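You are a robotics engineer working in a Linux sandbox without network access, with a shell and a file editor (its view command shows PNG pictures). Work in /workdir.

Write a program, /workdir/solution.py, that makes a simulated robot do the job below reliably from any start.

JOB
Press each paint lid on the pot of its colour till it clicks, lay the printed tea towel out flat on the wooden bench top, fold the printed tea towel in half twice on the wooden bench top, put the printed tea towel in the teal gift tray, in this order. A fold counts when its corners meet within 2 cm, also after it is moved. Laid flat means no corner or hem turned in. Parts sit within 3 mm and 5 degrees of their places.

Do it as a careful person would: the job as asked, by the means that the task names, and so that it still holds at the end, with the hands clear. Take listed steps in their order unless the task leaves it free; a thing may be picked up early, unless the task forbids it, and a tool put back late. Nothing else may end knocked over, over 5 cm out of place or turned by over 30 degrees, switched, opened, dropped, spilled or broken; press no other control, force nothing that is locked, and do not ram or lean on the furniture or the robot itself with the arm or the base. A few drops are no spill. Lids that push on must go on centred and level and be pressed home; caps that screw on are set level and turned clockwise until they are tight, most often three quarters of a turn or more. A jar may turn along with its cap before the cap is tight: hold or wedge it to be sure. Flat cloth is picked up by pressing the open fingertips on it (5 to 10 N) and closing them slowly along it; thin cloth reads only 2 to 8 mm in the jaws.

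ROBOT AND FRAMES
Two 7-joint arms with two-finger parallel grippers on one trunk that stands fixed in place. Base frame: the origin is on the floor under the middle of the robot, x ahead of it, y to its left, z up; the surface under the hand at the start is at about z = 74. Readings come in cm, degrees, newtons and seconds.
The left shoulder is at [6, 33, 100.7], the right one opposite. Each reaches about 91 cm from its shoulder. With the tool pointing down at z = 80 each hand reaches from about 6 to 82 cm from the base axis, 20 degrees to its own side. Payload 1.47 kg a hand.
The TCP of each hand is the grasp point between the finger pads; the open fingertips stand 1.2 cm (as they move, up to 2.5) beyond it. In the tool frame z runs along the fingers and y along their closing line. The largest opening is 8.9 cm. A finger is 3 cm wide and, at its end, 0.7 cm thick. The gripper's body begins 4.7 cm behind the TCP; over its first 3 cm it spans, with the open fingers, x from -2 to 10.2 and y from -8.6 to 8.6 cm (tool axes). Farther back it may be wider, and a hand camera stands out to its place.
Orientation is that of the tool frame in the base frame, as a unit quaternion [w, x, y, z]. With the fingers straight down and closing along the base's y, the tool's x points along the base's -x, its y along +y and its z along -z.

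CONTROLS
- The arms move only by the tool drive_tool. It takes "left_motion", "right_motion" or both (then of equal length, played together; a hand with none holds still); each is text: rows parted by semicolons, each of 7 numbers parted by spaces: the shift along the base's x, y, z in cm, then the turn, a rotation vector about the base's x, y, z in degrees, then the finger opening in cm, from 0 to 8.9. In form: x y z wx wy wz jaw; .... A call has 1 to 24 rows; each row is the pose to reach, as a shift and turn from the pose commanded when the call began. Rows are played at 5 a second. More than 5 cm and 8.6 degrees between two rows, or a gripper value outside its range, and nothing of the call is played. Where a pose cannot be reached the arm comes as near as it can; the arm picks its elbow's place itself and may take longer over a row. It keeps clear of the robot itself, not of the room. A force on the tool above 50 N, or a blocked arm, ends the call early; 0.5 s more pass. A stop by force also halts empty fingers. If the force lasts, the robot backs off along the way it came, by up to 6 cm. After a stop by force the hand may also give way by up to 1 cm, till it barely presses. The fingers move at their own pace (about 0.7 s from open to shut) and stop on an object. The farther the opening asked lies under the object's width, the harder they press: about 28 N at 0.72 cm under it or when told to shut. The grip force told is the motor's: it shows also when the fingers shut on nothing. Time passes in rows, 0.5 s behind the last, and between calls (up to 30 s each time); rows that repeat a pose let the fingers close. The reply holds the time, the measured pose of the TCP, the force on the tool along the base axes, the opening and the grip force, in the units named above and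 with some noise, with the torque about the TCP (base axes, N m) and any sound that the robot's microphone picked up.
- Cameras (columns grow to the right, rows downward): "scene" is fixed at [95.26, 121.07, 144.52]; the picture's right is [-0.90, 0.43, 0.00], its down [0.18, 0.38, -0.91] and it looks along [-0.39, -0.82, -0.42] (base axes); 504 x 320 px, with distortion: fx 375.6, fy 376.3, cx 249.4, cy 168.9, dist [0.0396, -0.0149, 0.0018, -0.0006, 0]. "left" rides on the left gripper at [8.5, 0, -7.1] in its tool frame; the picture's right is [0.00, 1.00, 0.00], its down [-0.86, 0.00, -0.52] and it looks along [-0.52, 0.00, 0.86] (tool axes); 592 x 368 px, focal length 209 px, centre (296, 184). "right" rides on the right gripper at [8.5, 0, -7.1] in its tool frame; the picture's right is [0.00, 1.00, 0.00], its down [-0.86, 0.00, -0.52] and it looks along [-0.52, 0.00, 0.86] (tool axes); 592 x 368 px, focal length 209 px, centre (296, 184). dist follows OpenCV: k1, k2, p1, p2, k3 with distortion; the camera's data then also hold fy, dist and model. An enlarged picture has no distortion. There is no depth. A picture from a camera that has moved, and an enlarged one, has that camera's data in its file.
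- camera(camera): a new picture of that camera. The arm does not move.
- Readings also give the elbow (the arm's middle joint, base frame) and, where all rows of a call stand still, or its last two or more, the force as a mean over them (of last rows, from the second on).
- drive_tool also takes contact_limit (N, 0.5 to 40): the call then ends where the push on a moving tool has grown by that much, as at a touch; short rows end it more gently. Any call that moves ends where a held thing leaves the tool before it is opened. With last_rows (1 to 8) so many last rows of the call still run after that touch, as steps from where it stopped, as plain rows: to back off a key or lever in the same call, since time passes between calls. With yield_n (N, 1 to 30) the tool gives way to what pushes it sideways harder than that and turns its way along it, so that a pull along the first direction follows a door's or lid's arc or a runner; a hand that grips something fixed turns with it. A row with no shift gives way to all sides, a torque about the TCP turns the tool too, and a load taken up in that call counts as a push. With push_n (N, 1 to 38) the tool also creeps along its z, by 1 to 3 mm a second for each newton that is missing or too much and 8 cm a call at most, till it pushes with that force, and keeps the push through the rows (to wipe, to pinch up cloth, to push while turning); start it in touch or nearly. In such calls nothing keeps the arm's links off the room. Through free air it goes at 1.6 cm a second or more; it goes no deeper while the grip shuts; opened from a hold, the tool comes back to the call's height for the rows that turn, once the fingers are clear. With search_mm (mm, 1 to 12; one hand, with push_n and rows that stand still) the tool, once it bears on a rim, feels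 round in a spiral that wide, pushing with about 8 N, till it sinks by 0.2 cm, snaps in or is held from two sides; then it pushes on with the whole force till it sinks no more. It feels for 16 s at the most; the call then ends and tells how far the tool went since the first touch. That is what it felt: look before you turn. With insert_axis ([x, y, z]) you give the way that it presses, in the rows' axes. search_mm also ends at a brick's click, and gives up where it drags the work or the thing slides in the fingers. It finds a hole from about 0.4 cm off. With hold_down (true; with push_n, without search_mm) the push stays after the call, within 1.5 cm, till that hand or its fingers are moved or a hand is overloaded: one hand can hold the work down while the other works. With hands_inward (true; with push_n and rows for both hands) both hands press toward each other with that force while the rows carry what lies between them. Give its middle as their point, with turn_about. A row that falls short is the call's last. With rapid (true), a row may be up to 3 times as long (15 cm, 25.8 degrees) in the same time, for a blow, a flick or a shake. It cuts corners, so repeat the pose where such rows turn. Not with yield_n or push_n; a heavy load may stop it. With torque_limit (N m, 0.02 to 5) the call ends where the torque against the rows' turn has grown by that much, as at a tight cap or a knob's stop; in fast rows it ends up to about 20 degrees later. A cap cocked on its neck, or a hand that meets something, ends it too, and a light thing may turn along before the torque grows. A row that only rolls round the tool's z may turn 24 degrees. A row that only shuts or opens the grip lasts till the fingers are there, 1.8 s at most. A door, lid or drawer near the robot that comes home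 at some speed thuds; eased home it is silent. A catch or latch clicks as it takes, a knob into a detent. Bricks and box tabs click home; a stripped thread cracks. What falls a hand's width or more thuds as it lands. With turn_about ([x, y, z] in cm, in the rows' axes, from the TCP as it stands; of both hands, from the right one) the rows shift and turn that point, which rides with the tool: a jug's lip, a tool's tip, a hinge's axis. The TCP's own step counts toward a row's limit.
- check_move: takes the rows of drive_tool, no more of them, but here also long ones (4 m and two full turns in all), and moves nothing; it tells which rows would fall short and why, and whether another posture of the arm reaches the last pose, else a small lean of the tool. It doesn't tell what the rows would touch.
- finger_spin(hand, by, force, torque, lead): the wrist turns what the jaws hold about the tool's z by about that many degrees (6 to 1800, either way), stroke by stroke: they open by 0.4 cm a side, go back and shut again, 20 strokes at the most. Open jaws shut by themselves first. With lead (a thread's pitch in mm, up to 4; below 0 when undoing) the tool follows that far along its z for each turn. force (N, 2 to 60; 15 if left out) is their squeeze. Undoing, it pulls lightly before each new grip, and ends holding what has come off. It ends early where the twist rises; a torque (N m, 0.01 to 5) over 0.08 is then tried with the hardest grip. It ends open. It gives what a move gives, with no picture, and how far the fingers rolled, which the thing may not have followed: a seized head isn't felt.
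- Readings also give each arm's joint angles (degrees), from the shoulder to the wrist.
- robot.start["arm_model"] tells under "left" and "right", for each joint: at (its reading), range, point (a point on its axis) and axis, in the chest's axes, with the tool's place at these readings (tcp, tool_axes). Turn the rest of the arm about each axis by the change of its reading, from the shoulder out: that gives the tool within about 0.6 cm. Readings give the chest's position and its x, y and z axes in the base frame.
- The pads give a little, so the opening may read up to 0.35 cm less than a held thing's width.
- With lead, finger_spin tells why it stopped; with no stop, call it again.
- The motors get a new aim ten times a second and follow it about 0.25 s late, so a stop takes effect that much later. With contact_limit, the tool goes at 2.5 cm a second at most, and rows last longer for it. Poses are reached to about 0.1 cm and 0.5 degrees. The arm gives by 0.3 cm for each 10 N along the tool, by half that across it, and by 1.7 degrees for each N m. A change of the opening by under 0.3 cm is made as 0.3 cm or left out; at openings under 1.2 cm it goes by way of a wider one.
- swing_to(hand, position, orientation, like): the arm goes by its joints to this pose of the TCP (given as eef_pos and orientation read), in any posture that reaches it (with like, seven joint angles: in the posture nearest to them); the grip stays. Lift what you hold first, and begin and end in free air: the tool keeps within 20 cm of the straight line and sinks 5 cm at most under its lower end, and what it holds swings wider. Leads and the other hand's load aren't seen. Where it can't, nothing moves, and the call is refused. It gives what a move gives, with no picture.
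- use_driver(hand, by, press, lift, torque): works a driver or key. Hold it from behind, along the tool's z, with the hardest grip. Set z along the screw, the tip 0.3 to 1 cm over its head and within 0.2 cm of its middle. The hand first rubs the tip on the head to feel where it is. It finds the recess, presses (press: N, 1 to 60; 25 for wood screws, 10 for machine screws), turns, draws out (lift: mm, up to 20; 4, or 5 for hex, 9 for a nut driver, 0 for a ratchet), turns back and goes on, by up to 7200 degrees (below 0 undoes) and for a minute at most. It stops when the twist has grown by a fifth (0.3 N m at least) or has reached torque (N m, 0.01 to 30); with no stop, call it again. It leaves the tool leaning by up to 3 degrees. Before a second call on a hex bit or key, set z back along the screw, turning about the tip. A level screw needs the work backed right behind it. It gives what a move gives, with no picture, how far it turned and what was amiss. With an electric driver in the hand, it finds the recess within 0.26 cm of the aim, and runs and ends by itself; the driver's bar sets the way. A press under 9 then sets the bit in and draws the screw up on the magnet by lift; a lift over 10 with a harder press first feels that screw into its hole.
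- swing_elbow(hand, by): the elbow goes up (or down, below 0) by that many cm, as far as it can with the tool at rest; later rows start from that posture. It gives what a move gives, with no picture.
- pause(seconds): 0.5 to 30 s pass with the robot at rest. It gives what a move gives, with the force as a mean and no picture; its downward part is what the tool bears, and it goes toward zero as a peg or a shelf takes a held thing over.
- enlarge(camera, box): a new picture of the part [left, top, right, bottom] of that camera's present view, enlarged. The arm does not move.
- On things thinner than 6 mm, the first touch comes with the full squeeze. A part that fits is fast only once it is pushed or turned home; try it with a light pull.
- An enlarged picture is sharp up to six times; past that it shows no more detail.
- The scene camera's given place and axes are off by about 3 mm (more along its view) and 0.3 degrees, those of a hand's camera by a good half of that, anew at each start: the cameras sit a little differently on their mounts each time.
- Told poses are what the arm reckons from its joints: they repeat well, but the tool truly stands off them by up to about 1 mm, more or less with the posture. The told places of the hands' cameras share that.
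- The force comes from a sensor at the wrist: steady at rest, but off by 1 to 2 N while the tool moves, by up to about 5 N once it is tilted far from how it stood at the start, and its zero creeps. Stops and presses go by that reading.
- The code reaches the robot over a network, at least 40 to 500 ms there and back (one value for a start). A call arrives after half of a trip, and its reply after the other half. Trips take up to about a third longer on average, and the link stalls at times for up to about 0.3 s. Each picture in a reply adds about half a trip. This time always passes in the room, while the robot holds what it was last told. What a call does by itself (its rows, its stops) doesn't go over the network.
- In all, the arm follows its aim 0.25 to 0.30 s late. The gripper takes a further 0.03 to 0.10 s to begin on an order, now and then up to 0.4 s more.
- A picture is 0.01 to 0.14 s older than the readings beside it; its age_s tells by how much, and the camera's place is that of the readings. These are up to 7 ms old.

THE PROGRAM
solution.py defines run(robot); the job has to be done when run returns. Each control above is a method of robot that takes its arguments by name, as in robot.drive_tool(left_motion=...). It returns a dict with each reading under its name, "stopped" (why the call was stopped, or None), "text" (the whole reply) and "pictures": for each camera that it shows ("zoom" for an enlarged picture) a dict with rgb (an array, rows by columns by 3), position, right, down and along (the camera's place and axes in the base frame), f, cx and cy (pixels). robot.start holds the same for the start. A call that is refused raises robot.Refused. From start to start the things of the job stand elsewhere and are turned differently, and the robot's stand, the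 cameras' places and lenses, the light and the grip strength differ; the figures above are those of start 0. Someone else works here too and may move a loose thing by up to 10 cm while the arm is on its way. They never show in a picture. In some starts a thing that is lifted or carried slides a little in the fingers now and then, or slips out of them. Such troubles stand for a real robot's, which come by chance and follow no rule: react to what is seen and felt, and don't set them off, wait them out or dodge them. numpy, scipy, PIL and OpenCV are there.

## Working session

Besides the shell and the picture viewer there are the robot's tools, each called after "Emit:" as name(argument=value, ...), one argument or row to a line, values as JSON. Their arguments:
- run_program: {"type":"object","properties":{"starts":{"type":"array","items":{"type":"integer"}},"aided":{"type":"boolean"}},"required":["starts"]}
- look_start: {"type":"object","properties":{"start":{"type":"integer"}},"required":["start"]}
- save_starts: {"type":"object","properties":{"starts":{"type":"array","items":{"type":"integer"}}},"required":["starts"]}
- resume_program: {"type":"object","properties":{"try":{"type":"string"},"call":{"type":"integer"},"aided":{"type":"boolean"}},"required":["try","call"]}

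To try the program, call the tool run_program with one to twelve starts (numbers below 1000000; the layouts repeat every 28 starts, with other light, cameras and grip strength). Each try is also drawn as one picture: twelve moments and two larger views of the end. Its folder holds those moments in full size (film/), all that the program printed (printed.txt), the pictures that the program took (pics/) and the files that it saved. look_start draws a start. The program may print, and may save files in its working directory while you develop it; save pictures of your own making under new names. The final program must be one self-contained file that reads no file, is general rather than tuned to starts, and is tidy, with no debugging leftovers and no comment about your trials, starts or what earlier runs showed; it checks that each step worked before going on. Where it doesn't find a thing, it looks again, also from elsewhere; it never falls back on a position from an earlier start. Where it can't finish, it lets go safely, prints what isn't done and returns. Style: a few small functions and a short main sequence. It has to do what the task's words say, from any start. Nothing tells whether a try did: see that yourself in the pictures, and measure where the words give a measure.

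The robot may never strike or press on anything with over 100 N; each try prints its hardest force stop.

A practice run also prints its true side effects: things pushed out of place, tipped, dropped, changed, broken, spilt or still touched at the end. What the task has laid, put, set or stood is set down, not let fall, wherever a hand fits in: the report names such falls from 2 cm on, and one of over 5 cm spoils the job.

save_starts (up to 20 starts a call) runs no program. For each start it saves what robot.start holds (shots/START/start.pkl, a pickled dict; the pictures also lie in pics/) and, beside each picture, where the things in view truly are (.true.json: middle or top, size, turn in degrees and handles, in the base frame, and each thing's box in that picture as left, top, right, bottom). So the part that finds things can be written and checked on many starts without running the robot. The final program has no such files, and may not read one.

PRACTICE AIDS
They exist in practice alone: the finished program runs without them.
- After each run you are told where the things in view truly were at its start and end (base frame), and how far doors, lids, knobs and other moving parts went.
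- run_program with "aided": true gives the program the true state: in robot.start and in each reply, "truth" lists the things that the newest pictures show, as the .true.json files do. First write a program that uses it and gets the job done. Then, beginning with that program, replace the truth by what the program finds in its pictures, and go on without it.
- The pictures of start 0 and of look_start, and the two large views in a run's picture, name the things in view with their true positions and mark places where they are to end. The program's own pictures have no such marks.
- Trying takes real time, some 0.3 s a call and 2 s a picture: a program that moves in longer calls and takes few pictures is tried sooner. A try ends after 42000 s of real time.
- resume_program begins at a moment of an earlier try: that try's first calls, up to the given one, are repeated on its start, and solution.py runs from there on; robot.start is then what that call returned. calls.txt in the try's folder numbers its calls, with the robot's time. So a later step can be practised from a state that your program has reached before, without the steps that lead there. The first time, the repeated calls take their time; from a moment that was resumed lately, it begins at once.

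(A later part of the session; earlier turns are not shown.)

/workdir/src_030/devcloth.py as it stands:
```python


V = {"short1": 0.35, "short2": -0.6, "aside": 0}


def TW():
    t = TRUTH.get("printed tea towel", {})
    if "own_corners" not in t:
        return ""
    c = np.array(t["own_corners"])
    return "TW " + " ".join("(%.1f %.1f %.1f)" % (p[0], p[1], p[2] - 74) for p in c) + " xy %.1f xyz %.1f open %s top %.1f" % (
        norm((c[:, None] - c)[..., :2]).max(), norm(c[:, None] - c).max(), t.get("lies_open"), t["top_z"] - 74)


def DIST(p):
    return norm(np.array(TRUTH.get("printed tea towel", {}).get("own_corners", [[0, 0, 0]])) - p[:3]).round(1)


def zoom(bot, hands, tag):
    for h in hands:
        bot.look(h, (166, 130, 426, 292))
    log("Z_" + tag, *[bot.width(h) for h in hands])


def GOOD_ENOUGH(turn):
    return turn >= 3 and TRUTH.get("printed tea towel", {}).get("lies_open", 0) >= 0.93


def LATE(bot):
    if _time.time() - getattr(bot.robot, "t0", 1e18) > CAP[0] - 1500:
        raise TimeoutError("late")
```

```bash
cd /workdir && cat src/cloth.py | head -520
```

```text
X, Y = np.eye(2)
FACING = {"left": 270.0, "right": 90.0}
CROSSWISE = {"left": 180.0, "right": 90.0}
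BITES, GAP, HEM, INSET, LAYER = (3.0, 3.4, 3.8), 1.2, 2.1, 1.5, 0.13
LET_FALL = (1.3, 0, 0), (2, 0, 0), (2.7, 0, 0.1), (3.4, 0, 0.3), (3.4, 0, 0.8), (3.4, 0, 2), (3.4, 0, 3.2)
PAT_DOWN = (1.3, 0, 0), (2.3, 0, 0.5), (3.4, 0, 0.9), (3.4, 0, 0.9), (2.4, 1, 0.8), (1.4, 2, 0.2), (1.4, 2, 0), (1.4, 2, 1), (1.4, 2, 5.5)
Bite = collections.namedtuple("Bite", "xy out yaw")
Edge = collections.namedtuple("Edge", "way side layers left right")
Grip = collections.namedtuple("Grip", "yaw inset depth skew", defaults=(3.0, 0))
LOOSE_EDGES = [Edge(way, -1, 1, Grip(270, inset), Grip(yaw, 2.5)) for way, yaw in ((90, 90), (22, 270)) for inset in (2.5, 4.5)]
SINGLE_EDGE = Edge(90, -1, 1, Grip(270, INSET), Grip(90, INSET))
DOUBLE_EDGE = Edge(0, -1, 2, Grip(270, INSET, 2.2), Grip(270, 2.8, 3.2))
FOURFOLD_EDGE = Edge(180, -1, 4, Grip(90, 1.0, 4.0, 30), Grip(90, INSET, 2.6))


def right_of(v):
    return vec(v[1], -v[0])


def way_of(ends):
    """The way from an edge's right end, which is given last, to its left one."""
    return unit(ends[0] - ends[1])


def raised(p, by):
    return p + vec(0, 0, by, 0, 0, 0)


def level_reach(hand, p, limit=63.8):
    """The pose, leaning as far as it takes to reach it, but so that both fingertips stay on one level."""
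    way = toward(p[3]) * np.sign(toward(p[3]) @ (p[:2] - SHOULDER[hand][:2]))
    p = p.copy()
    for _ in range(15):
        if stretch(hand, p) > limit and way @ unit(p[:2] - SHOULDER[hand][:2]) > 0.3:
            p += vec(0, 0, 0.04, 0, *(2 * way))
    return reachable(hand, p, limit + 0.4)


def levelled(poses, limit=63.8):
    """The poses within reach; a right hand that stands before the left one leans along with it, so that the wrists keep apart."""
    leaning = {h: level_reach(h, p, limit) for h, p in poses.items()}
    if len(poses) == 2 and poses["left"][0] > poses["right"][0] + 8:
        leaning["right"] = level_reach("right", poses["right"] + leaning["left"] - poses["left"], limit)
    return leaning


def abreast(middle, height, span, yaws=FACING, across=Y):
    """Poses for both hands; across points from the right one to the left one."""
    return {h: reachable(h, pose(middle + SIDE[h] * across * span / 2, TOP + height, yaws[h] + heading(across) - 90)) for h in HANDS}


def over(hand, xy, height, yaw=180.0):
    return {hand: reachable(hand, pose(xy, TOP + height, yaw))}


def apart(bot):
    return norm(bot.pose("left")[:3] - bot.pose("right")[:3])


def carry(bot, *stations, **options):
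    """Takes the hands through the stations and makes sure that they got there."""
    stopped = bot.follow({h: [s[h] for s in stations] for h in stations[0]}, **options)["stopped"]
    if stopped or bot.misses(stations[-1]):
        raise Setback(stopped or "a hand fell short")


class Bench:
    """The bench's near edge, the tray, and the middle of the free lane to the right of it."""

    def __init__(self, bot):
        self.bot = bot
        for xy in ((48, 25), (40, 40), (55, 30), (45, 15)):
            self.post = over("left", xy, 42)
            carry(bot, self.post, jaw=OPEN)
            pic = bot.look("left")
            if self.find_tray(pic):
                break
        else:
            raise Setback("the tray is not to be seen")
        self.lane = np.clip(0, self.tray[1] - 45, self.tray[1] - 39)
        scene = Scene(pic, TOP, ((10, self.lane - 5), (60, self.lane + 22)))
        self.edge = np.median(scene.xy[np.argmax(ndi.binary_opening(scene.wood, iterations=3) | scene.cloth, 0), 0, 0])
        self.area = vec(self.edge, self.lane - 27), vec(self.edge + 76, self.tray[1] + 24)

    def find_tray(self, *pics):
        """The tray is what shows teal both on the level of its rim and on that of its foot."""
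        levels = [(Scene(pic, TOP), Scene(pic, TOP + TRAY_HEIGHT)) for pic in pics]
        teal = ndi.binary_opening(np.any([foot.teal & rim.teal for foot, rim in levels], 0), iterations=2)
        if not teal.any():
            return False
        middle, size, angle = cv2.minAreaRect(np.float32(levels[0][0].xy[largest(ndi.binary_dilation(teal, iterations=20), teal) & teal]))
        log("TRAYSEEN", vec(*middle), vec(*size), angle, TRUTH.get("towel tray", {}).get("top"), TRUTH.get("towel tray", {}).get("yaw"))
        if abs(np.sort(size) - TRAY_SIZE).max() > 2.5:
            return False
        self.tray, self.tray_way = vec(*middle), toward(nearest_turn(angle + 90 * (size[1] > size[0]), 90, 180))
        return True

    def free(self, xy, margin):
        """Whether these places keep that far from the bench's edge and the tray's walls."""
        beyond_wall = (abs((xy - self.tray) @ np.array([right_of(self.tray_way), self.tray_way]).T) - TRAY_SIZE / 2).max(-1)
        return (abs(beyond_wall) > margin) & (xy > self.area[0] + margin - (2.5, 0)).all(-1)

    def has_room(self, bite, opening):
        middle, half = bite.xy + bite.out * opening / 2, toward(bite.yaw + 90) * (opening / 2 + 0.3)
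        return self.free(np.linspace(middle - half, middle + half), 1.9).all()

    def see(self, hand, around=None, radius=9, height=0.2):
        if around is None:
            return Scene(self.bot.look(hand), TOP + height, self.area)
        return Scene(self.bot.look(hand), TOP + height, (np.maximum(around - radius, self.area[0]), around + radius), 0.1 if radius < 15 else 0.2)

    def overview(self):
        carry(self.bot, self.post | over("right", (self.edge + 27, self.lane - 6.5), 38, 90), jaw=OPEN)
        self.bot.relax("right")
        self.find_tray(self.bot.look("left"))
        return self.see("right")

    def close_view(self, xy):
        carry(self.bot, self.post | over("right", xy, 22), jaw=OPEN)
        self.find_tray(self.bot.look("left"))
        scene = self.see("right", height=0.5)
        log("FOLDED", vec(*cv2.minAreaRect(np.float32(scene.points()))[1]), scene.area(), TW())
        return scene

    def ends_below(self, guesses, side, height, radius=9):
        """Each hand's close view of its end of an edge."""
        return np.array([self.see(h, guesses[i], radius, height).ends(way_of(guesses), side)[i] for i, h in enumerate(HANDS)])


def above(bites, height):
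    return levelled({h: pose(bite.xy, TOP + height, bite.yaw) for h, bite in bites.items()})


def stroke(bot, bites, jaws, thickness, base, force, heights=(8, 3.5, 1.5)):
    """One fingertip holds the cloth down at the bite, while the other one, farther out and that much lower, goes through these openings."""
    def touching(bite, jaw):
        height = base + thickness * (1 - min(jaw, 3) / 6)
        return pose(bite.xy + bite.out * jaw / 2, TOP + 0.05 + height, bite.yaw, -bite.out * np.degrees(thickness / max(jaw, 3)))

    def at(h, jaw):
        return advance(touching(bites[h], jaw) + levelled(hardest)[h] - hardest[h], TIP - tip_length(jaw))

    hardest = {h: max((raised(touching(bite, jaw), 2) for jaw in jaws), key=lambda p: stretch(h, p)) for h, bite in bites.items()}
    carry(bot, *({h: reachable(h, raised(at(h, jaws[0]), z), 64.2) for h in bites} for z in heights), jaw=jaws[0])
    zero = {h: bot.force(h)[2] for h in bites}
    carry(bot, {h: at(h, jaws[0]) for h in bites}, step=0.4)
    for _ in range(4):
        press = {h: bot.force(h)[2] - zero[h] for h in bites}
        give = {h: vec(0, 0, np.clip((press[h] - force) / 33, -force / 30, 0.6)) for h in bites}
        if min(press.values()) > 0.6 * force - 2.7:
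            break
        bot.play({h: [[*give[h], 0, 0, 0, jaws[0]]] for h in bites})
    log("PRESS", *press.values())
    if max(press.values()) > 35:
        raise Setback("the fingers stand on something")
    bot.play({h: [[*(tcp(at(h, jaw)) - tcp(at(h, jaws[0])) + give[h]), *(rotation(at(h, jaw)) * rotation(at(h, jaws[0])).inv()).as_rotvec(degrees=True), jaw]
                  for jaw in jaws] for h in bites})


def pinch(bot, bench, bites, opening, thickness, base=0.0, force=7):
    """Ploughs the cloth up against the inner fingertip and lifts it. Returns whether the fingers hold any."""
    if not all(bench.has_room(bite, opening) for bite in bites.values()):
        raise Setback("no room for the fingers")
    stroke(bot, bites, (*np.arange(opening, 1.3, -0.5), 0), thickness, base, force)
    bot.follow({h: [p] for h, p in above(bites, 2.7 + thickness).items()}, step=1.5)
    return all(0.15 < bot.width(h) < 2.5 for h in bites)


def release(bot, outs, steps):
    """Opens outward only, so that the hem between the fingers falls that way; steps give opening, advance and rise."""
    rows = {}
    for h, out in outs.items():
        way, back = rotation(bot.pose(h)).apply([[0, 1, 0], [0, 0, -1]])
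        way, back = way * np.sign(way[:2] @ out), back if back[0] < 0 else vec(0, 0, 1)
        rows[h] = [[*(way * jaw / 2 + vec(*out, 0) * ahead + back * max(rise, -way[2] * jaw)), 0, 0, 0, jaw] for jaw, ahead, rise in steps]
    bot.play(rows)


def grip_spots(bench, scene, hand):
    points = scene.xy[ndi.distance_transform_edt(scene.cloth) * scene.cell > 2.6]
    return points[bench.free(points, 5.2) & (abs(norm(points - SHOULDER[hand][:2]) - 49) < 29) & (SIDE[hand] * (points[:, 1] - bench.lane) > -20)]


def take_anywhere(bot, bench, scene, hand, away_from):
    """Pinches the top layer as far from that point as the hand can."""
    spots = grip_spots(bench, scene, hand)
    if not len(spots):
        raise Setback("the towel is out of reach")
    spot = spots[np.argmax(norm(spots - away_from))]
    yaw = heading(spot - SHOULDER[hand][:2]) + 180
    if stretch(hand, pose(spot, TOP + 3)) < 63.8:
        yaw = nearest_turn(heading(spot - away_from) + 90, 180, 180)
    out = toward(nearest_turn(yaw + 90, heading(spot - scene.points().mean(0)), 180))
    for opening, *touch in ((4.0, 0, 0.3, 7), (6.0, 0.25, 0, 12)):
        if pinch(bot, bench, {hand: Bite(spot - out * opening / 2, out, yaw)}, opening, *touch):
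            return
    raise Setback("the fingers did not get the towel")


def take_corner(bot, bench, hand, corner, depth, yaw):
    bite = Bite(corner.xy + corner.short * INSET + corner.long * depth, -corner.long, nearest_turn(heading(corner.short), yaw, 180))
    held = bench.has_room(bite, depth + GAP) and pinch(bot, bench, {hand: bite}, depth + GAP, LAYER)
    zoom(bot, [hand], "corner")
    return held


def drop_end(bot, hand):
    carry(bot, over(hand, bot.pose(hand), 2.5, bot.pose(hand)[3]), step=3)
    bot.play({hand: [[0, 0, rise, 0, 0, 0, 3.5] for rise in (0, 3, 7)]})


def fetch(bot, bench):
    """The left hand brings the towel into the lane. Returns the right hand's view of it and where it was let go."""
    for offset in (8, -12, 24):
        carry(bot, over("left", bench.tray + (15, offset), 30, 270) | over("right", (bench.edge + 22, bench.lane - 32), 30, 90))
        scene = bench.see("left", height=2)
        if len(grip_spots(bench, scene, "left")):
            break
    take_anywhere(bot, bench, scene, "left", scene.points().mean(0) + (10, 10))
    end = vec(bench.edge + 50, bench.lane + 22)
    carry(bot, over("left", bot.pose("left")[:2] - (4, 4), 36), over("left", (bench.edge + 5, bench.lane + 2), 46))
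    carry(bot, over("left", end, 8), step=3.5)
    drop_end(bot, "left")
    carry(bot, bench.post | over("right", (bench.edge + 20, bench.lane + 3), 23, 90), jaw=OPEN)
    bot.relax("right")
    scene = bench.see("right")
    log("FETCHED", TW())
    return scene, end


def trail(bot, bench, scene, away_from):
    """The right hand drags the towel up over the bench's edge, so that a corner comes last. Returns how far it went."""
    start, end = vec(bench.edge - 5, min(bench.lane + 10, 0)), vec(bench.edge + 57, bench.lane - 13)
    take_anywhere(bot, bench, scene, "right", away_from)
    carry(bot, over("right", bot.pose("right"), 15), over("right", (bench.edge + 13, bench.lane), 50), over("right", start, 58))
    carry(bot, over("right", start, 44), over("right", (start + end) / 2, 20), over("right", end, 8), over("right", end - (17, 9), 17), step=4.2)
    bot.relax("right")
    return start, end


def take_tip(bot, bench, start, end):
    """The left hand takes the trailing corner, if that is far enough from the right one."""
    for depth in BITES:
        carry(bot, over("left", start + (17, 0), 23, 270), jaw=OPEN)
        scene = bench.see("left", start + (17, -7), 22)
        if scene.area() < 10:
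            return False
        tip = scene.farthest(start - end)
        inward = unit(scene.points()[norm(scene.points() - tip) < 8].mean(0) - tip)
        seen = [c for c in scene.corners() if norm(c.xy - tip) < 4]
        log("TIP", depth, norm(tip - end), [(np.round(c.xy, 1).tolist(), round(c.flaw, 2)) for c in scene.corners(1)], bot.width("right"), DIST(bot.pose("right")), DIST(vec(*tip, TOP)))
        if norm(tip - end) < 42:
            return False
        if take_corner(bot, bench, "left", seen[0] if seen else Corner(tip - right_of(inward) * INSET, inward, right_of(inward), 1), depth, 240):
            return True
    return False


def take_diagonal(bot, bench, scene):
    scene, end = (scene, scene.points().mean(0)) if len(grip_spots(bench, scene, "right")) else fetch(bot, bench)
    for _ in range(4):
        start, end = trail(bot, bench, scene, end)
        if take_tip(bot, bench, start, end):
            return
        carry(bot, bench.post | over("right", end - (10, 0), 6), jaw={"left": OPEN})
        drop_end(bot, "right")
        scene = bench.overview()
    raise Setback("no two opposite corners found")


def take_ear(bot, bench):
    """Laid down by its diagonal the towel shows its other corners; the right hand changes to the one next to the left hand."""
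    span, y, near = apart(bot), bench.lane - 3, max(bench.edge + 6, 29)
    carry(bot, abreast(vec(near + 22, y), 33, span, CROSSWISE))
    carry(bot, *(abreast(vec(near + x, y), z, span, CROSSWISE) for x, z in ((33, 32), (6, 7), (0, 4.5))), step=4)
    bot.play({"right": [[0, 0, rise, 0, 0, 0, 3.5] for rise in (0, 3, 7)]})
    hold = bot.pose("left")[:2]
    for depth in BITES:
        carry(bot, over("right", hold + (24, -19), 24, 90), jaw=OPEN)
        scene = bench.see("right", hold + (28, -12), 22)
        points = scene.points()
        ear = points[np.argmax(points @ toward(25) - 3 * (norm(points - hold) - SHORT).clip(0))]
        short = unit(hold - ear)
        log("EARS", ear, norm(hold - ear), [(np.round(c.xy, 1).tolist(), round(c.flaw, 2), round(heading(c.short) - heading(short))) for c in scene.corners(1)], DIST(bot.pose("left")), DIST(vec(*ear, TOP)))
        if norm(ear - hold) < 21:
            break
        seen = [c for c in scene.corners() if norm(c.xy - ear) < 6 and c.short @ short > 0.6]
        if take_corner(bot, bench, "right", seen[0] if seen else Corner(ear, -right_of(short), short, 1), depth, 160):
            return
    raise Setback("the fingers did not get the corner")


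def pull_taut(bot, bench, yaws, limit):
    """Returns the span at which the held edge is taut, and how it twists the left hand."""
    middle, span = vec(bench.edge + 14, bench.lane + 2), np.clip(apart(bot), 23, 26)
    carry(bot, abreast(middle, 27, span, yaws))
    slack, twist = bot.force("left")[1], bot.state["left_ft_torque"][2]
    while span < limit and slack - bot.force("left")[1] < 4:
        span += 2.5 if span < 27 else 1.2
        carry(bot, abreast(middle, 27, span, yaws))
    log("NOTE U%.1f/%.1f/%.2f" % (span, slack - bot.force("left")[1], bot.state["left_ft_torque"][2] - twist))
    return min(span, limit, SHORT - 2 * INSET), bot.state["left_ft_torque"][2] - twist


class Hold:
    """The way both hands hold an edge of the towel, and where they have to be for any other place of it."""

    def __init__(self, edge, ends, deeper=0.0):
        self.edge, self.ends, self.deeper = edge, ends, deeper
        self.length = norm(ends[0] - ends[1])
        self.bites = self.bites_for(ends.mean(0), way_of(ends), edge.side)

    def bites_for(self, middle, across, side):
        """Side is 1 or -1 for an edge that lies facing to the right or left of its way, and 0 for one that the towel hangs from."""
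        bites, turn = {}, nearest_turn(heading(across), self.edge.way) - 90
        for h, grip in zip(HANDS, self.edge[-2:]):
            out = toward(grip.skew) @ (side * right_of(across), SIDE[h] * across)
            xy = middle + SIDE[h] * across * (self.length / 2 - grip.inset) - out * (grip.depth + self.deeper)
            bites[h] = Bite(xy, out, grip.yaw + turn + side * SIDE[h] * grip.skew)
        return bites

    def poses(self, middle, across, side, height):
        return {h: reachable(h, pose(bite.xy, TOP + height, bite.yaw), 62.2) for h, bite in self.bites_for(middle, across, side).items()}

    def lifted(self, back, height, flat=1):
        across = way_of(self.ends)
        return self.poses(self.ends.mean(0) - self.edge.side * right_of(across) * back, across, self.edge.side * flat, height)

    def possible(self, bench):
        return (way_of(self.ends) @ toward(self.edge.way) > 0.85 and 16.5 < norm(self.bites["left"].xy - self.bites["right"].xy) < SHORT
                and all(bench.has_room(bite, BITES[0] + GAP) and 22.5 < norm(bite.xy - SHOULDER[h][:2]) < 77 for h, bite in self.bites.items()))


def close_on(bot, bench, hold):
    """Returns whether all layers came up with the fingers."""
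    thickness, force = {1: (LAYER, 7), 2: (0.23, 12), 4: (0.46, 10)}[hold.edge.layers]
    opening = max(hold.edge.left.depth, hold.edge.right.depth) + hold.deeper + GAP
    stroke(bot, hold.bites, (*np.arange(opening, 1.3 if hold.edge.layers == 1 else 0.9, -0.5), 0), thickness, 0, force)
    if hold.edge.layers == 1:
        carry(bot, above(hold.bites, 2.8), step=1.5)
        return min(map(bot.width, HANDS)) > 0.15
    far = np.argmax(hold.ends[:, 0])
    zoom(bot, [HANDS[far]], "shut")
    log("SHUT", bot.pose(HANDS[far])[:3], TW())
    carry(bot, hold.lifted(0, 2.5), hold.lifted(7, 6.5, 0.3), step=2)
    behind = bench.see(HANDS[far], hold.ends[far], 12).cover(hold.ends[far] - 2 * X, 4)
    log("BEHIND", behind)
    return min(map(bot.width, HANDS)) > 0.15 and behind < 0.06


def take_edge(bot, bench, scene, edge):
    """Lifts all layers of the edge by its two ends."""
    hold = Hold(edge, scene.ends(scene.axis(toward(edge.way)), edge.side))
    for deeper in (0, 0.4, 0.8):
        if edge.layers == 4:
            carry(bot, *(above(hold.bites, 7) | {"right": above(hold.bites, z)["right"]} for z in (20, 11)), jaw=OPEN)
        else:
            carry(bot, above(hold.bites, 10), jaw=OPEN)
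        hold = Hold(edge, bench.ends_below(hold.ends, edge.side, 0.4 if edge.layers == 1 else 1.1), deeper)
        log("ENDS", edge.layers, deeper, *hold.ends, TW())
        if not hold.possible(bench):
            raise Setback("the edge is out of shape")
        held = close_on(bot, bench, hold)
        zoom(bot, HANDS, "edge")
        log("HELD", held, *[bot.width(h) for h in HANDS], *[bot.pose(h)[:3] for h in HANDS], TW())
        if held:
            return hold
        carry(bot, hold.lifted(-0.3, 2), hold.lifted(-0.5, 0.3 + 0.1 * edge.layers), step=1.5)
        release(bot, {h: bite.out for h, bite in hold.bites.items()}, LET_FALL)
    raise Setback("the fingers did not get the whole edge")


def set_down(bot, goal, out):
    carry(bot, *({h: p + vec(*(-back * out), rise, 0, 0, 0) for h, p in goal.items()} for back, rise in ((2, 3), (0, 1.2), (0, 0.4), (0, 0))), step=2.5)


def comb_out(bot, bench, yaws, span):
    """Hangs the towel in front of the bench, draws it up over the edge and lays it down at full length."""
    length, tail = LONG - HEM, vec(max(bench.edge + 4, 27), bench.lane)
    too_far = norm(tail + (LONG, span / 2) - SHOULDER["left"][:2]) - 80
    tail[1] += np.clip(too_far, 0, 2)
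    way = toward(np.clip(1.5 * (too_far - 4), 0, 4.5))
    grip = span, yaws, -right_of(way)
    front, end = tail - way * (tail[0] - bench.edge + 5), tail + way * length
    carry(bot, abreast(front + (15, 2), 30, span - 1, {h: (bot.pose(h)[3] + yaws[h]) / 2 for h in HANDS}), abreast(front, LONG + 2, *grip))
    carry(bot, *(abreast(xy, z, *grip) for xy, z in ((front, LONG - 10), (front + 31 * way, 7), (end - 6 * way, 4))), step=3.8)
    set_down(bot, {h: p - vec(*(2.7 * way), 0, 0, 0, 0) for h, p in abreast(end + 2.7 * way, 0.85, *grip).items()}, way)
    release(bot, dict.fromkeys(HANDS, way), PAT_DOWN)
    log("COMBED", tail, TW())


def loose_edge(bench, scene):
    """A short edge that the hands can take, with an end that the print shows to be a corner."""
    for edge in LOOSE_EDGES if scene.area() > 0.62 * LONG * SHORT else ():
        across = scene.axis(toward(edge.way))
        ends = scene.ends(across)
        known = any(norm(c.xy - end) < 3 and abs(c.short @ across) > 0.8 for c in scene.corners(0.6) for end in ends)
        if known and Hold(edge, ends).possible(bench):
            return edge


def flatten(bot, bench):
    passes = 0
    for turn in range(10):
        scene = bench.overview()
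        edge = passes < 3 and loose_edge(bench, scene)
        log("VIEW_flat", turn, scene.lies_flat(), edge and edge.way, scene.cloth.sum() * 0.04 / 1680, TW(), [(np.round(c.xy, 1).tolist(), round(c.flaw, 2)) for c in scene.corners(1)])
        if passes and scene.lies_flat() and Hold(SINGLE_EDGE, scene.ends(scene.axis(Y))).possible(bench):
            return scene
        LATE(bot)
        passes = passes + 1 if edge else 0
        if edge:
            take_edge(bot, bench, scene, edge)
            yaws = {"left": edge.left.yaw, "right": edge.right.yaw}
            comb_out(bot, bench, yaws, pull_taut(bot, bench, yaws, SHORT - edge.left.inset - edge.right.inset)[0])
        else:
            take_diagonal(bot, bench, scene)
            take_ear(bot, bench)
            span, twist = pull_taut(bot, bench, CROSSWISE, SHORT - 2)
            comb_out(bot, bench, FACING | {"left": 90 if twist < 0 and span > 25 else 270}, span)
    raise Setback("the towel does not lie flat")


def lay_edge(bot, hold, middle, across, side, height, steps):
    bites = hold.bites_for(middle, across, side)
    set_down(bot, hold.poses(middle, across, side, height), side * right_of(across))
    zoom(bot, HANDS, "down")
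    log("DOWN", *[bot.pose(h)[:3] for h in HANDS], TW())
    release(bot, {h: bite.out for h, bite in bites.items()}, steps)
    zoom(bot, HANDS, "loose")
    log("LOOSE", TW())
    if hold.edge.layers > 1:
        stroke(bot, {h: b._replace(xy=b.xy - 2.8 * b.out) for h, b in bites.items()}, np.arange(1.3, 6, 0.5), -0.12, height - 0.35, 7, (4, 1.5))
    carry(bot, hold.poses(middle, across, side, 5), hold.poses(middle, across, side, 10))
    bot.look("left"); bot.look("right")
    log("LAID", TW())


def turn_over(bot, bench, scene, edge, low, high, arc, level):
    """Lifts the edge toward the opposite one, whose middle is first drawn within these bounds. Returns the hold and the ends of the lower half."""
    ends = scene.ends(scene.axis(toward(edge.way)), -edge.side)
    across, hold = way_of(ends), take_edge(bot, bench, scene, edge)
    ends += ends.mean(0).clip(low, high) - ends.mean(0)
    carry(bot, *(hold.poses(ends.mean(0) - right_of(across) * back, across, side, height) for back, height, side in arc), step=2.8)
    ends = bench.ends_below(ends, 1, level, 8.5)
    log("TAILS", *ends, norm(ends[0] - ends[1]) - hold.length, TW())
    if abs(norm(ends[0] - ends[1]) - hold.length) > 3:
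        raise Setback("the lower half is out of shape")
    return hold, ends


def fold_along(bot, bench, scene):
    """Turns the near half over onto the far one."""
    arc = (29, 26, 0), (22, 20.5, 0), (14, 13, 0)
    hold, ends = turn_over(bot, bench, scene, SINGLE_EDGE, None, (max(bench.edge + 28, 55), bench.tray[1] - 40), arc, 0.4)
    ends += np.outer(V["beyond1"], right_of(way_of(ends)))
    middle, across = ends.mean(0), way_of(ends)
    carry(bot, hold.poses(middle - right_of(across) * 6, across, 1, 7), step=2.8)
    lay_edge(bot, hold, middle, across, 1, 0.95, PAT_DOWN)
    return bench.close_view(middle - X * LONG / 4)


def fold_across(bot, bench, scene):
    """Turns the left half over onto the right one."""
    arc = (25, 13, 0), (16, 12, 0), (10, 9, 0.4), (6, 7, 0.7)
    hold, ends = turn_over(bot, bench, scene, V["double"], (0, min(-12, bench.tray[1] - 35)), None, arc, 1.1)
    across = way_of(ends)
    middle = ends[0] + across * (V["along2"] - hold.length / 2) + right_of(across) * V["beyond2"]
    lay_edge(bot, hold, middle, across, 1, 0.88, LET_FALL)
    return bench.close_view(middle + Y * SHORT / 4)


def put_in_tray(bot, bench, scene):
    """Lifts the folded towel by its open side, so that the corners are held together, and lays it in with its fold first."""
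    hold, across, side = take_edge(bot, bench, scene, V["fourfold"]), bench.tray_way, V["side"]
    start, angle, out = hold.ends.mean(0) + 9 * Y, heading(way_of(hold.ends)) % 360, side * right_of(across)
    way = (0, 0.1, 11), (0.05, 0.25, 17), (0.2, 0.45, 21), (0.5, 0.7, 22), (1, 1, 22)
    carry(bot, *(hold.poses(start + (bench.tray - 9 * out - start) * gone, toward(angle + (90 - angle) * turned), 0, z) for gone, turned, z in way), step=3.5)
    bot.look("scene"); bot.look("left"); bot.look("right"); log("HUNG", TW())
    carry(bot, *(hold.poses(bench.tray - out * back, across, side * flat, z) for back, z, flat in ((9, 15.5, 0), (7, 12.5, 0), (0, 8, 0.4))), step=2)
    lay_edge(bot, hold, bench.tray + 8.3 * out, across, side, 1.3, LET_FALL)


def let_go(bot, bench):
    """Lays down in the lane whatever the hands still hold, and lifts them clear."""
    def lift(hands):
        bot.follow({h: [reachable(h, raised(bot.pose(h), max(0, TOP + 14 - bot.pose(h)[2])) + vec(0, SIDE[h] * aside, 0, 0, 0, 0)) for aside in (0, 10)] for h in hands})

    for h in HANDS:
        bot.relax(h)
    holding = [h for h in HANDS if bot.jaw[h] == 0 and bot.width(h) > 0.08]
    if holding and max(bot.pose(h)[2] for h in holding) > TOP + 8:
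        middle = np.mean([bot.pose(h)[:2] for h in HANDS], 0)
        spread = {h: (bot.pose(h)[:2] - middle) * min(1, 45 / apart(bot)) for h in HANDS}
        bot.follow({h: [reachable(h, pose(vec(bench.edge + ahead, bench.lane + 3) + spread[h], TOP + height, bot.pose(h)[3]))
                        for ahead, height in ((16, 42), (36, 25), (36, 5))] for h in HANDS})
    bot.fingers(HANDS, 4)
    lift(HANDS)


V.update(double=DOUBLE_EDGE, fourfold=FOURFOLD_EDGE)


def pack_towel(bot, bench, scene=None):
    scene = scene or flatten(bot, bench)
    finish(bot, bench, fold_along(bot, bench, scene))


def finish(bot, bench, scene):
    put_in_tray(bot, bench, fold_across(bot, bench, scene))
    carry(bot, over("left", bench.tray + (0, 2), 22, 270) | over("right", (bench.edge + 20, bench.lane - 5), 24), jaw=OPEN)
    bot.look("left"); log("END", TW())
```

```bash
cd /workdir && cat src/base.py src/geom.py src/dev.py src/devcloth.py src/e9.py
```

```text
import collections
import contextlib
import itertools

import cv2
import numpy as np
from scipy import ndimage as ndi
from scipy.spatial.transform import Rotation as Rot

HANDS = ("left", "right")
OTHER = {"left": "right", "right": "left"}
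SIDE = {"left": 1.0, "right": -1.0}
SHOULDER = {"left": np.array([6.0, 33.0, 100.7]), "right": np.array([6.0, -33.0, 100.7])}
OPEN = 8.9
TOP = 74.0
TIP = 2.45
STRAIGHT = 23.0
DOWN = Rot.from_matrix(np.diag([-1.0, 1.0, -1.0]))


def vec(*a):
    return np.array(a, float)


def norm(v):
    return np.linalg.norm(v, axis=-1)


def unit(v):
    return v / max(norm(v), 1e-9)


def heading(v):
    return np.degrees(np.arctan2(v[1], v[0]))


def toward(angle):
    return vec(np.cos(np.radians(angle)), np.sin(np.radians(angle)))


def nearest_turn(angle, near, period=360):
    return near + (angle - near + period / 2) % period - period / 2


def tip_length(jaw):
    """How far the fingertips stand beyond the TCP at this opening."""
    return np.sqrt(5.5 ** 2 - (jaw / 2 - 0.9) ** 2) - 3.0


def pose(xy, z, yaw=180.0, lean=(0.0, 0.0)):
    """Fingertip place, turn about the tool and the lean of the fingers (degrees toward base x and y)."""
    return vec(xy[0], xy[1], z, yaw, lean[0], lean[1])


def rotation(p):
    return Rot.from_rotvec([p[5], -p[4], 0], degrees=True) * Rot.from_euler("z", p[3], degrees=True) * DOWN


def pointing(p):
    tilt = np.radians(norm(p[4:]))
    return vec(*(unit(p[4:]) * np.sin(tilt)), -np.cos(tilt))


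def advance(p, distance):
    return p + vec(*(distance * pointing(p)), 0, 0, 0)


def tcp(p):
    return advance(p, -TIP)[:3]


def stretch(hand, p):
    """Distance from shoulder to wrist; the straight arm spans 64.9 cm."""
    z = pointing(p)
    v = p[:3] - (24.7 + TIP) * z - SHOULDER[hand]
    return np.hypot(v @ z, norm(v - (v @ z) * z) - 7.6)


def reachable(hand, p, limit=62.5):
    """The pose, leaning toward or away from the shoulder as far as it takes to reach it."""
    p = p.copy()
    out = p[:2] - SHOULDER[hand][:2]
    p[4:] -= unit(out) * max(0, 19 - norm(out) - 0.5 * (p[2] - TOP)) / 0.3
    for _ in range(40):
        if stretch(hand, p) > limit:
            p[4:] += 2 * unit(out)
    return p


class Setback(Exception):
    """A step did not work; the scene has to be looked at again."""


class Bot:
    def __init__(self, robot):
        self.robot = robot
        self.state = robot.start
        self.jaw = {h: min(OPEN, robot.start[h + "_width"]) if robot.start[h + "_finger_force"] < 3 else 0.0 for h in HANDS}

    def pose(self, h):
        w, x, y, z = self.state[h + "_orientation"]
        turn = Rot.from_quat([x, y, z, w])
        z = turn.apply([0, 0, 1])
        lean = unit(z[:2]) * np.degrees(np.arccos(np.clip(-z[2], -1, 1)))
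        ahead = (Rot.from_rotvec([lean[1], -lean[0], 0], degrees=True).inv() * turn).apply([-1, 0, 0])
        tip = vec(*self.state[h + "_eef_pos"]) + TIP * z
        wound = 180 + SIDE[h] * self.state[h + "_joint angles"][6] + heading(tip - SHOULDER[h])
        return pose(tip, tip[2], nearest_turn(heading(ahead), wound), lean)

    def force(self, h):
        return vec(*self.state[h + "_wrist_force"])

    def width(self, h):
        return self.state[h + "_width"]

    def heard(self, *sounds):
        return any(s in line for line in self.state["text"].splitlines() if line.startswith("heard") for s in sounds)

    def play(self, rows, **options):
        text = {h + "_motion": "; ".join(" ".join("%.3f" % v for v in r) for r in rs) for h, rs in rows.items()}
        self.state = self.robot.drive_tool(**text, **options)
        self.jaw.update({h: rs[-1][6] for h, rs in rows.items()})
        return self.state

    def follow(self, paths, jaw=None, step=4.5, turn=8.0, **options):
        """Move the hands together through their lists of poses."""
        dense = {h: [self.pose(h)] for h in paths}
        count = 0
        for goals in zip(*paths.values()):
            legs = {h: (dense[h][-1], g) for h, g in zip(paths, goals)}
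            n = int(max(max(norm(b[:3] - a[:3]) / step, norm(tcp(b) - tcp(a)) / 4.7, norm(b[3:] - a[3:]) / turn) for a, b in legs.values())) + 1
            while max((rotation(a + (b - a) * (i + 1) / n) * rotation(a + (b - a) * i / n).inv()).magnitude() for a, b in legs.values() for i in (0, n - 1)) > np.radians(turn + 0.4):
                n += 1
            for h, (a, b) in legs.items():
                dense[h] += [a + (b - a) * i / n for i in range(1, n + 1)]
            count += n
        jaws = jaw if isinstance(jaw, dict) else dict.fromkeys(paths, jaw)
        for first in range(0, count, 24):
            rows = {}
            for h, ps in dense.items():
                j = self.jaw[h] if jaws.get(h) is None else jaws[h]
                rows[h] = [[*(tcp(p) - tcp(ps[first])), *(rotation(p) * rotation(ps[first]).inv()).as_rotvec(degrees=True), j] for p in ps[first + 1:first + 25]]
            if self.play(rows, **options)["stopped"] or self.misses({h: ps[:first + 25][-1] for h, ps in dense.items()}):
                break
        return self.state

    def misses(self, poses):
        return any(norm(self.pose(h)[:3] - p[:3]) > 2.5 for h, p in poses.items())

    def go(self, h, *poses, **kw):
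        return self.follow({h: poses}, **kw)

    def settle(self, h, goal):
        for _ in range(4):
            if norm(self.pose(h)[:2] - goal[:2]) > 0.04:
                self.go(h, goal)

    def shift(self, h, by, **kw):
        return self.go(h, self.pose(h) + vec(*by, 0, 0, 0), **kw)

    def fingers(self, hands, *jaws, **options):
        return self.play({h: [[0, 0, 0, 0, 0, 0, j] for j in jaws] for h in hands}, **options)

    def relax(self, h):
        """Brings the elbow up; in free air also back, if it has bent through the straight posture or wound round the shoulder."""
        joints = vec(*self.state[h + "_joint angles"])
        like = joints + max(0, STRAIGHT - joints[3]) * vec(0, -1.1, 0, 2, 0, -0.9, 0)
        if abs(joints[2]) > 100:
            like[:3] = joints[0] + joints[2], like[1] * np.cos(np.radians(joints[2])), 0
        with contextlib.suppress(self.robot.Refused):
            if any(like != joints) and self.pose(h)[2] > TOP + 7:
                log("RELAX", h, joints)
                self.state = self.robot.swing_to(hand=h, position=self.state[h + "_eef_pos"], orientation=self.state[h + "_orientation"], like=like.tolist())
            self.state = self.robot.swing_elbow(hand=h, by=15)

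    def look(self, cam, box=None):
        if box is None:
            return self.robot.camera(camera=cam)["pictures"][cam]
        return self.robot.enlarge(camera=cam, box=[int(round(b)) for b in box])["pictures"]["zoom"]


def project(pic, points):
    d = np.asarray(points, float) - pic["position"]
    depth = np.maximum(d @ pic["along"], 1e-3)
    return np.stack([pic["cx"] + pic["f"] * (d @ pic["right"]) / depth,
                     pic["cy"] + pic["f"] * (d @ pic["down"]) / depth], -1) - 0.5


def locate(pic, pixels, z):
    """Where the rays of these pixels meet the level plane at height z."""
    px = np.asarray(pixels, float) + 0.5
    ray = (pic["along"] + (px[..., :1] - pic["cx"]) / pic["f"] * pic["right"]
           + (px[..., 1:] - pic["cy"]) / pic["f"] * pic["down"])
    return pic["position"] + ray * (z - pic["position"][2]) / np.minimum(ray[..., 2:], -1e-3)


def sample(image, pixels):
    px = np.float32(pixels)
    return cv2.remap(image, px[..., 0], px[..., 1], cv2.INTER_LINEAR)


def lab(rgb):
    return cv2.cvtColor(np.float32(rgb) / 255, cv2.COLOR_RGB2Lab)


class Plan:
    """A picture redrawn as seen from above on the level z; rows run along x, columns along y."""

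    def __init__(self, pic, z, low, high, cell):
        self.low, self.cell = np.asarray(low, float), cell
        x, y = np.meshgrid(*(np.arange(a, b, cell) for a, b in zip(low, high)), indexing="ij")
        self.xy = np.dstack([x, y])
        px = project(pic, np.dstack([x, y, np.full(x.shape, z)]))
        self.rgb = sample(np.float32(pic["rgb"]), px)
        self.seen = sample(np.ones(pic["rgb"].shape[:2], np.float32), px) > 0.99

    def around(self, image, radius):
        """The image's values at this distance from each cell, in 16 directions."""
        shifts = [toward(a) * radius / self.cell for a in np.arange(16) * 22.5]
        return np.array([cv2.warpAffine(image, np.float32([[1, 0, -v], [0, 1, -u]]), image.shape[1::-1]) for u, v in shifts])

    def peaks(self, score, least, apart):
        """Cells where the score peaks, the best one last."""
        top = (score == ndi.maximum_filter(score, int(2 * apart / self.cell))) & (score > least)
        return sorted(zip(*np.nonzero(top)), key=lambda i: score[i])


def maximise(score, guess, spread, rounds=12, count=300):
    """Cross-entropy search; score rates a whole array of candidates at once."""
    random = np.random.default_rng(0)
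    best, cover = np.asarray(guess, float), np.diag(np.square(spread, dtype=float))
    for _ in range(rounds):
        tries = np.vstack([best, random.multivariate_normal(best, cover, count)])
        elite = tries[np.argsort(-score(tries))[:count // 8]]
        cover = 0.3 * cover + 0.7 * np.cov(elite.T)
        best = elite[0]
    return best


import os as _os, time as _time, json as _json, traceback as _tb
try:
    START = int(_os.getcwd().split("start")[-1].split("_")[0])
except ValueError:
    START = -1
TRUTH = {}
CAP = [4800]


def log(*a):
    a = [np.round(x, 2).tolist() if isinstance(x, (np.ndarray, float, np.floating)) else x for x in a]
    if START < 0:
        print(*a)
        return
    with open("log.txt", "a") as f:
        print(*a, file=f)


class Spy:
    """Logs every call."""
    def __init__(self, robot):
        self._r = robot
        self.start = robot.start
        self.n = 0
        self.k = 0
        self.t0 = _time.time()
        TRUTH.update({t["name"]: t for t in robot.start.get("truth", [])})
        self.Refused = robot.Refused

    def __getattr__(self, name):
        f = getattr(self._r, name)

        def call(**kw):
            if _time.time() - self.t0 > CAP[0]:
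                raise TimeoutError("cap")
            try:
                rep = f(**kw)
            except Exception as e:
                log("EXC", name, kw, repr(e))
                raise
            self.n += 1
            TRUTH.update({t["name"]: t for t in rep.get("truth", [])})
            head = "#%d [%.0f]" % (self.n, _time.time() - self.t0)
            if name in ("camera", "enlarge"):
                tw = {t["name"]: t for t in rep.get("truth", [])}.get("printed tea towel", {})
                log(head, "PIC", self.k, *kw.values(), tw.get("own_corners", ""), tw.get("lies_open", ""), tw.get("top_z", ""))
                if "truth" in rep:
                    _json.dump(rep["truth"], open("truth%03d.json" % self.k, "w"))
                self.k += 1
            elif "time_s" in rep:
                b = Bot.__new__(Bot); b.state = rep
                hs = [h for h in HANDS if h + "_motion" in kw or kw.get("hand") == h]
                known = ("eef_pos", "orientation", "wrist_force", "ft_torque", "width", "finger_force", "joint angles", "elbow", "mean force", "joints allow")
                extra = [l for l in rep["text"].split("\n") if not l.startswith(("chest", "time_s", "stopped")) and not any(k in l.split(":")[0] for k in known)]
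                log(head, "t=%.1f" % rep["time_s"], "" if name == "drive_tool" else name,
                    *["%s n=%d %s F%s w%.2f j7=%d |" % (h[0], kw.get(h + "_motion", "").count(";") + 1, np.round(b.pose(h), 2).tolist(), b.force(h).tolist(), b.width(h), rep[h + "_joint angles"][6]) for h in hs],
                    {k: v for k, v in kw.items() if "motion" not in k} or "", (rep["stopped"] or "")[:160], extra or "")
            return rep
        return call


V = {"beyond1": (-0.35, 0.35), "beyond2": -0.3, "along2": 1.0, "side": -1}


def TW():
    t = TRUTH.get("printed tea towel", {})
    if "own_corners" not in t:
        return ""
    c = np.array(t["own_corners"])
    return "TW " + " ".join("(%.1f %.1f %.1f)" % (p[0], p[1], p[2] - 74) for p in c) + " xy %.1f xyz %.1f open %s top %.1f" % (
        norm((c[:, None] - c)[..., :2]).max(), norm(c[:, None] - c).max(), t.get("lies_open"), t["top_z"] - 74)


def DIST(p):
    return norm(np.array(TRUTH.get("printed tea towel", {}).get("own_corners", [[0, 0, 0]])) - p[:3]).round(1)


def zoom(bot, hands, tag):
    for h in hands:
        bot.look(h, (166, 130, 426, 292))
    log("Z_" + tag, *[bot.width(h) for h in hands])


def GOOD_ENOUGH(turn):
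    return turn >= 3 and TRUTH.get("printed tea towel", {}).get("lies_open", 0) >= 0.93


def LATE(bot):
    if _time.time() - getattr(bot.robot, "t0", 1e18) > CAP[0] - 1500:
        raise TimeoutError("late")

STARTS = [225, 228, 231, 237, 244, 248, 249, 251, 272, 279, 256, 276]

def main(robot):
    bot = Bot(Spy(robot))
    k = STARTS.index(START) if START in STARTS else 0
    corner = [Grip(270, 1.5, 3.2), Grip(270, 0, 3.0, 45), Grip(270, 0, 1.4, 45, True), Grip(270, -0.9, 2.2, 70, True)][k % 4]
    if k % 4 == 3:
        corner = Grip(270, -1.9, 3.4, 70, True)
    V.update(double=DOUBLE_EDGE._replace(left=corner), short2=[0.1, -0.2, -0.6, -0.3][k % 4])
    if k % 4 < 2:
        V.update(fourfold=FOURFOLD_EDGE._replace(right=corner._replace(yaw=90)))
    log("VARIANT", V)
    bench = Bench(bot)
    log("BENCH", bench.edge, bench.lane, TRUTH["wooden bench top"]["top"][0] - 40)
    paints = PaintSet(bot)
    if any(t["centre"][1] > bench.lane - 23 for n, t in TRUTH.items() if "paint lid" in n):
        paints.survey(COLOURS)
    for colour in [c for c, p in paints.lids.items() if p[1] > bench.lane - 23]:
        for yaw in (180, 180, 260):
            try:
                shut_pot(bot, paints, colour, yaw)
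                break
            except Setback as trouble:
                log("SETBACK", colour, trouble)
                paints.lids.pop(colour, None)
    for _ in range(4):
        try:
            pack_towel(bot, bench)
            break
        except Setback as trouble:
            log("SETBACK", trouble, [f.name for f in _tb.extract_tb(trouble.__traceback__)][2:])
            let_go(bot, bench)


def run(robot):
    try:
        main(robot)
    except Exception:
        log(_tb.format_exc())
```

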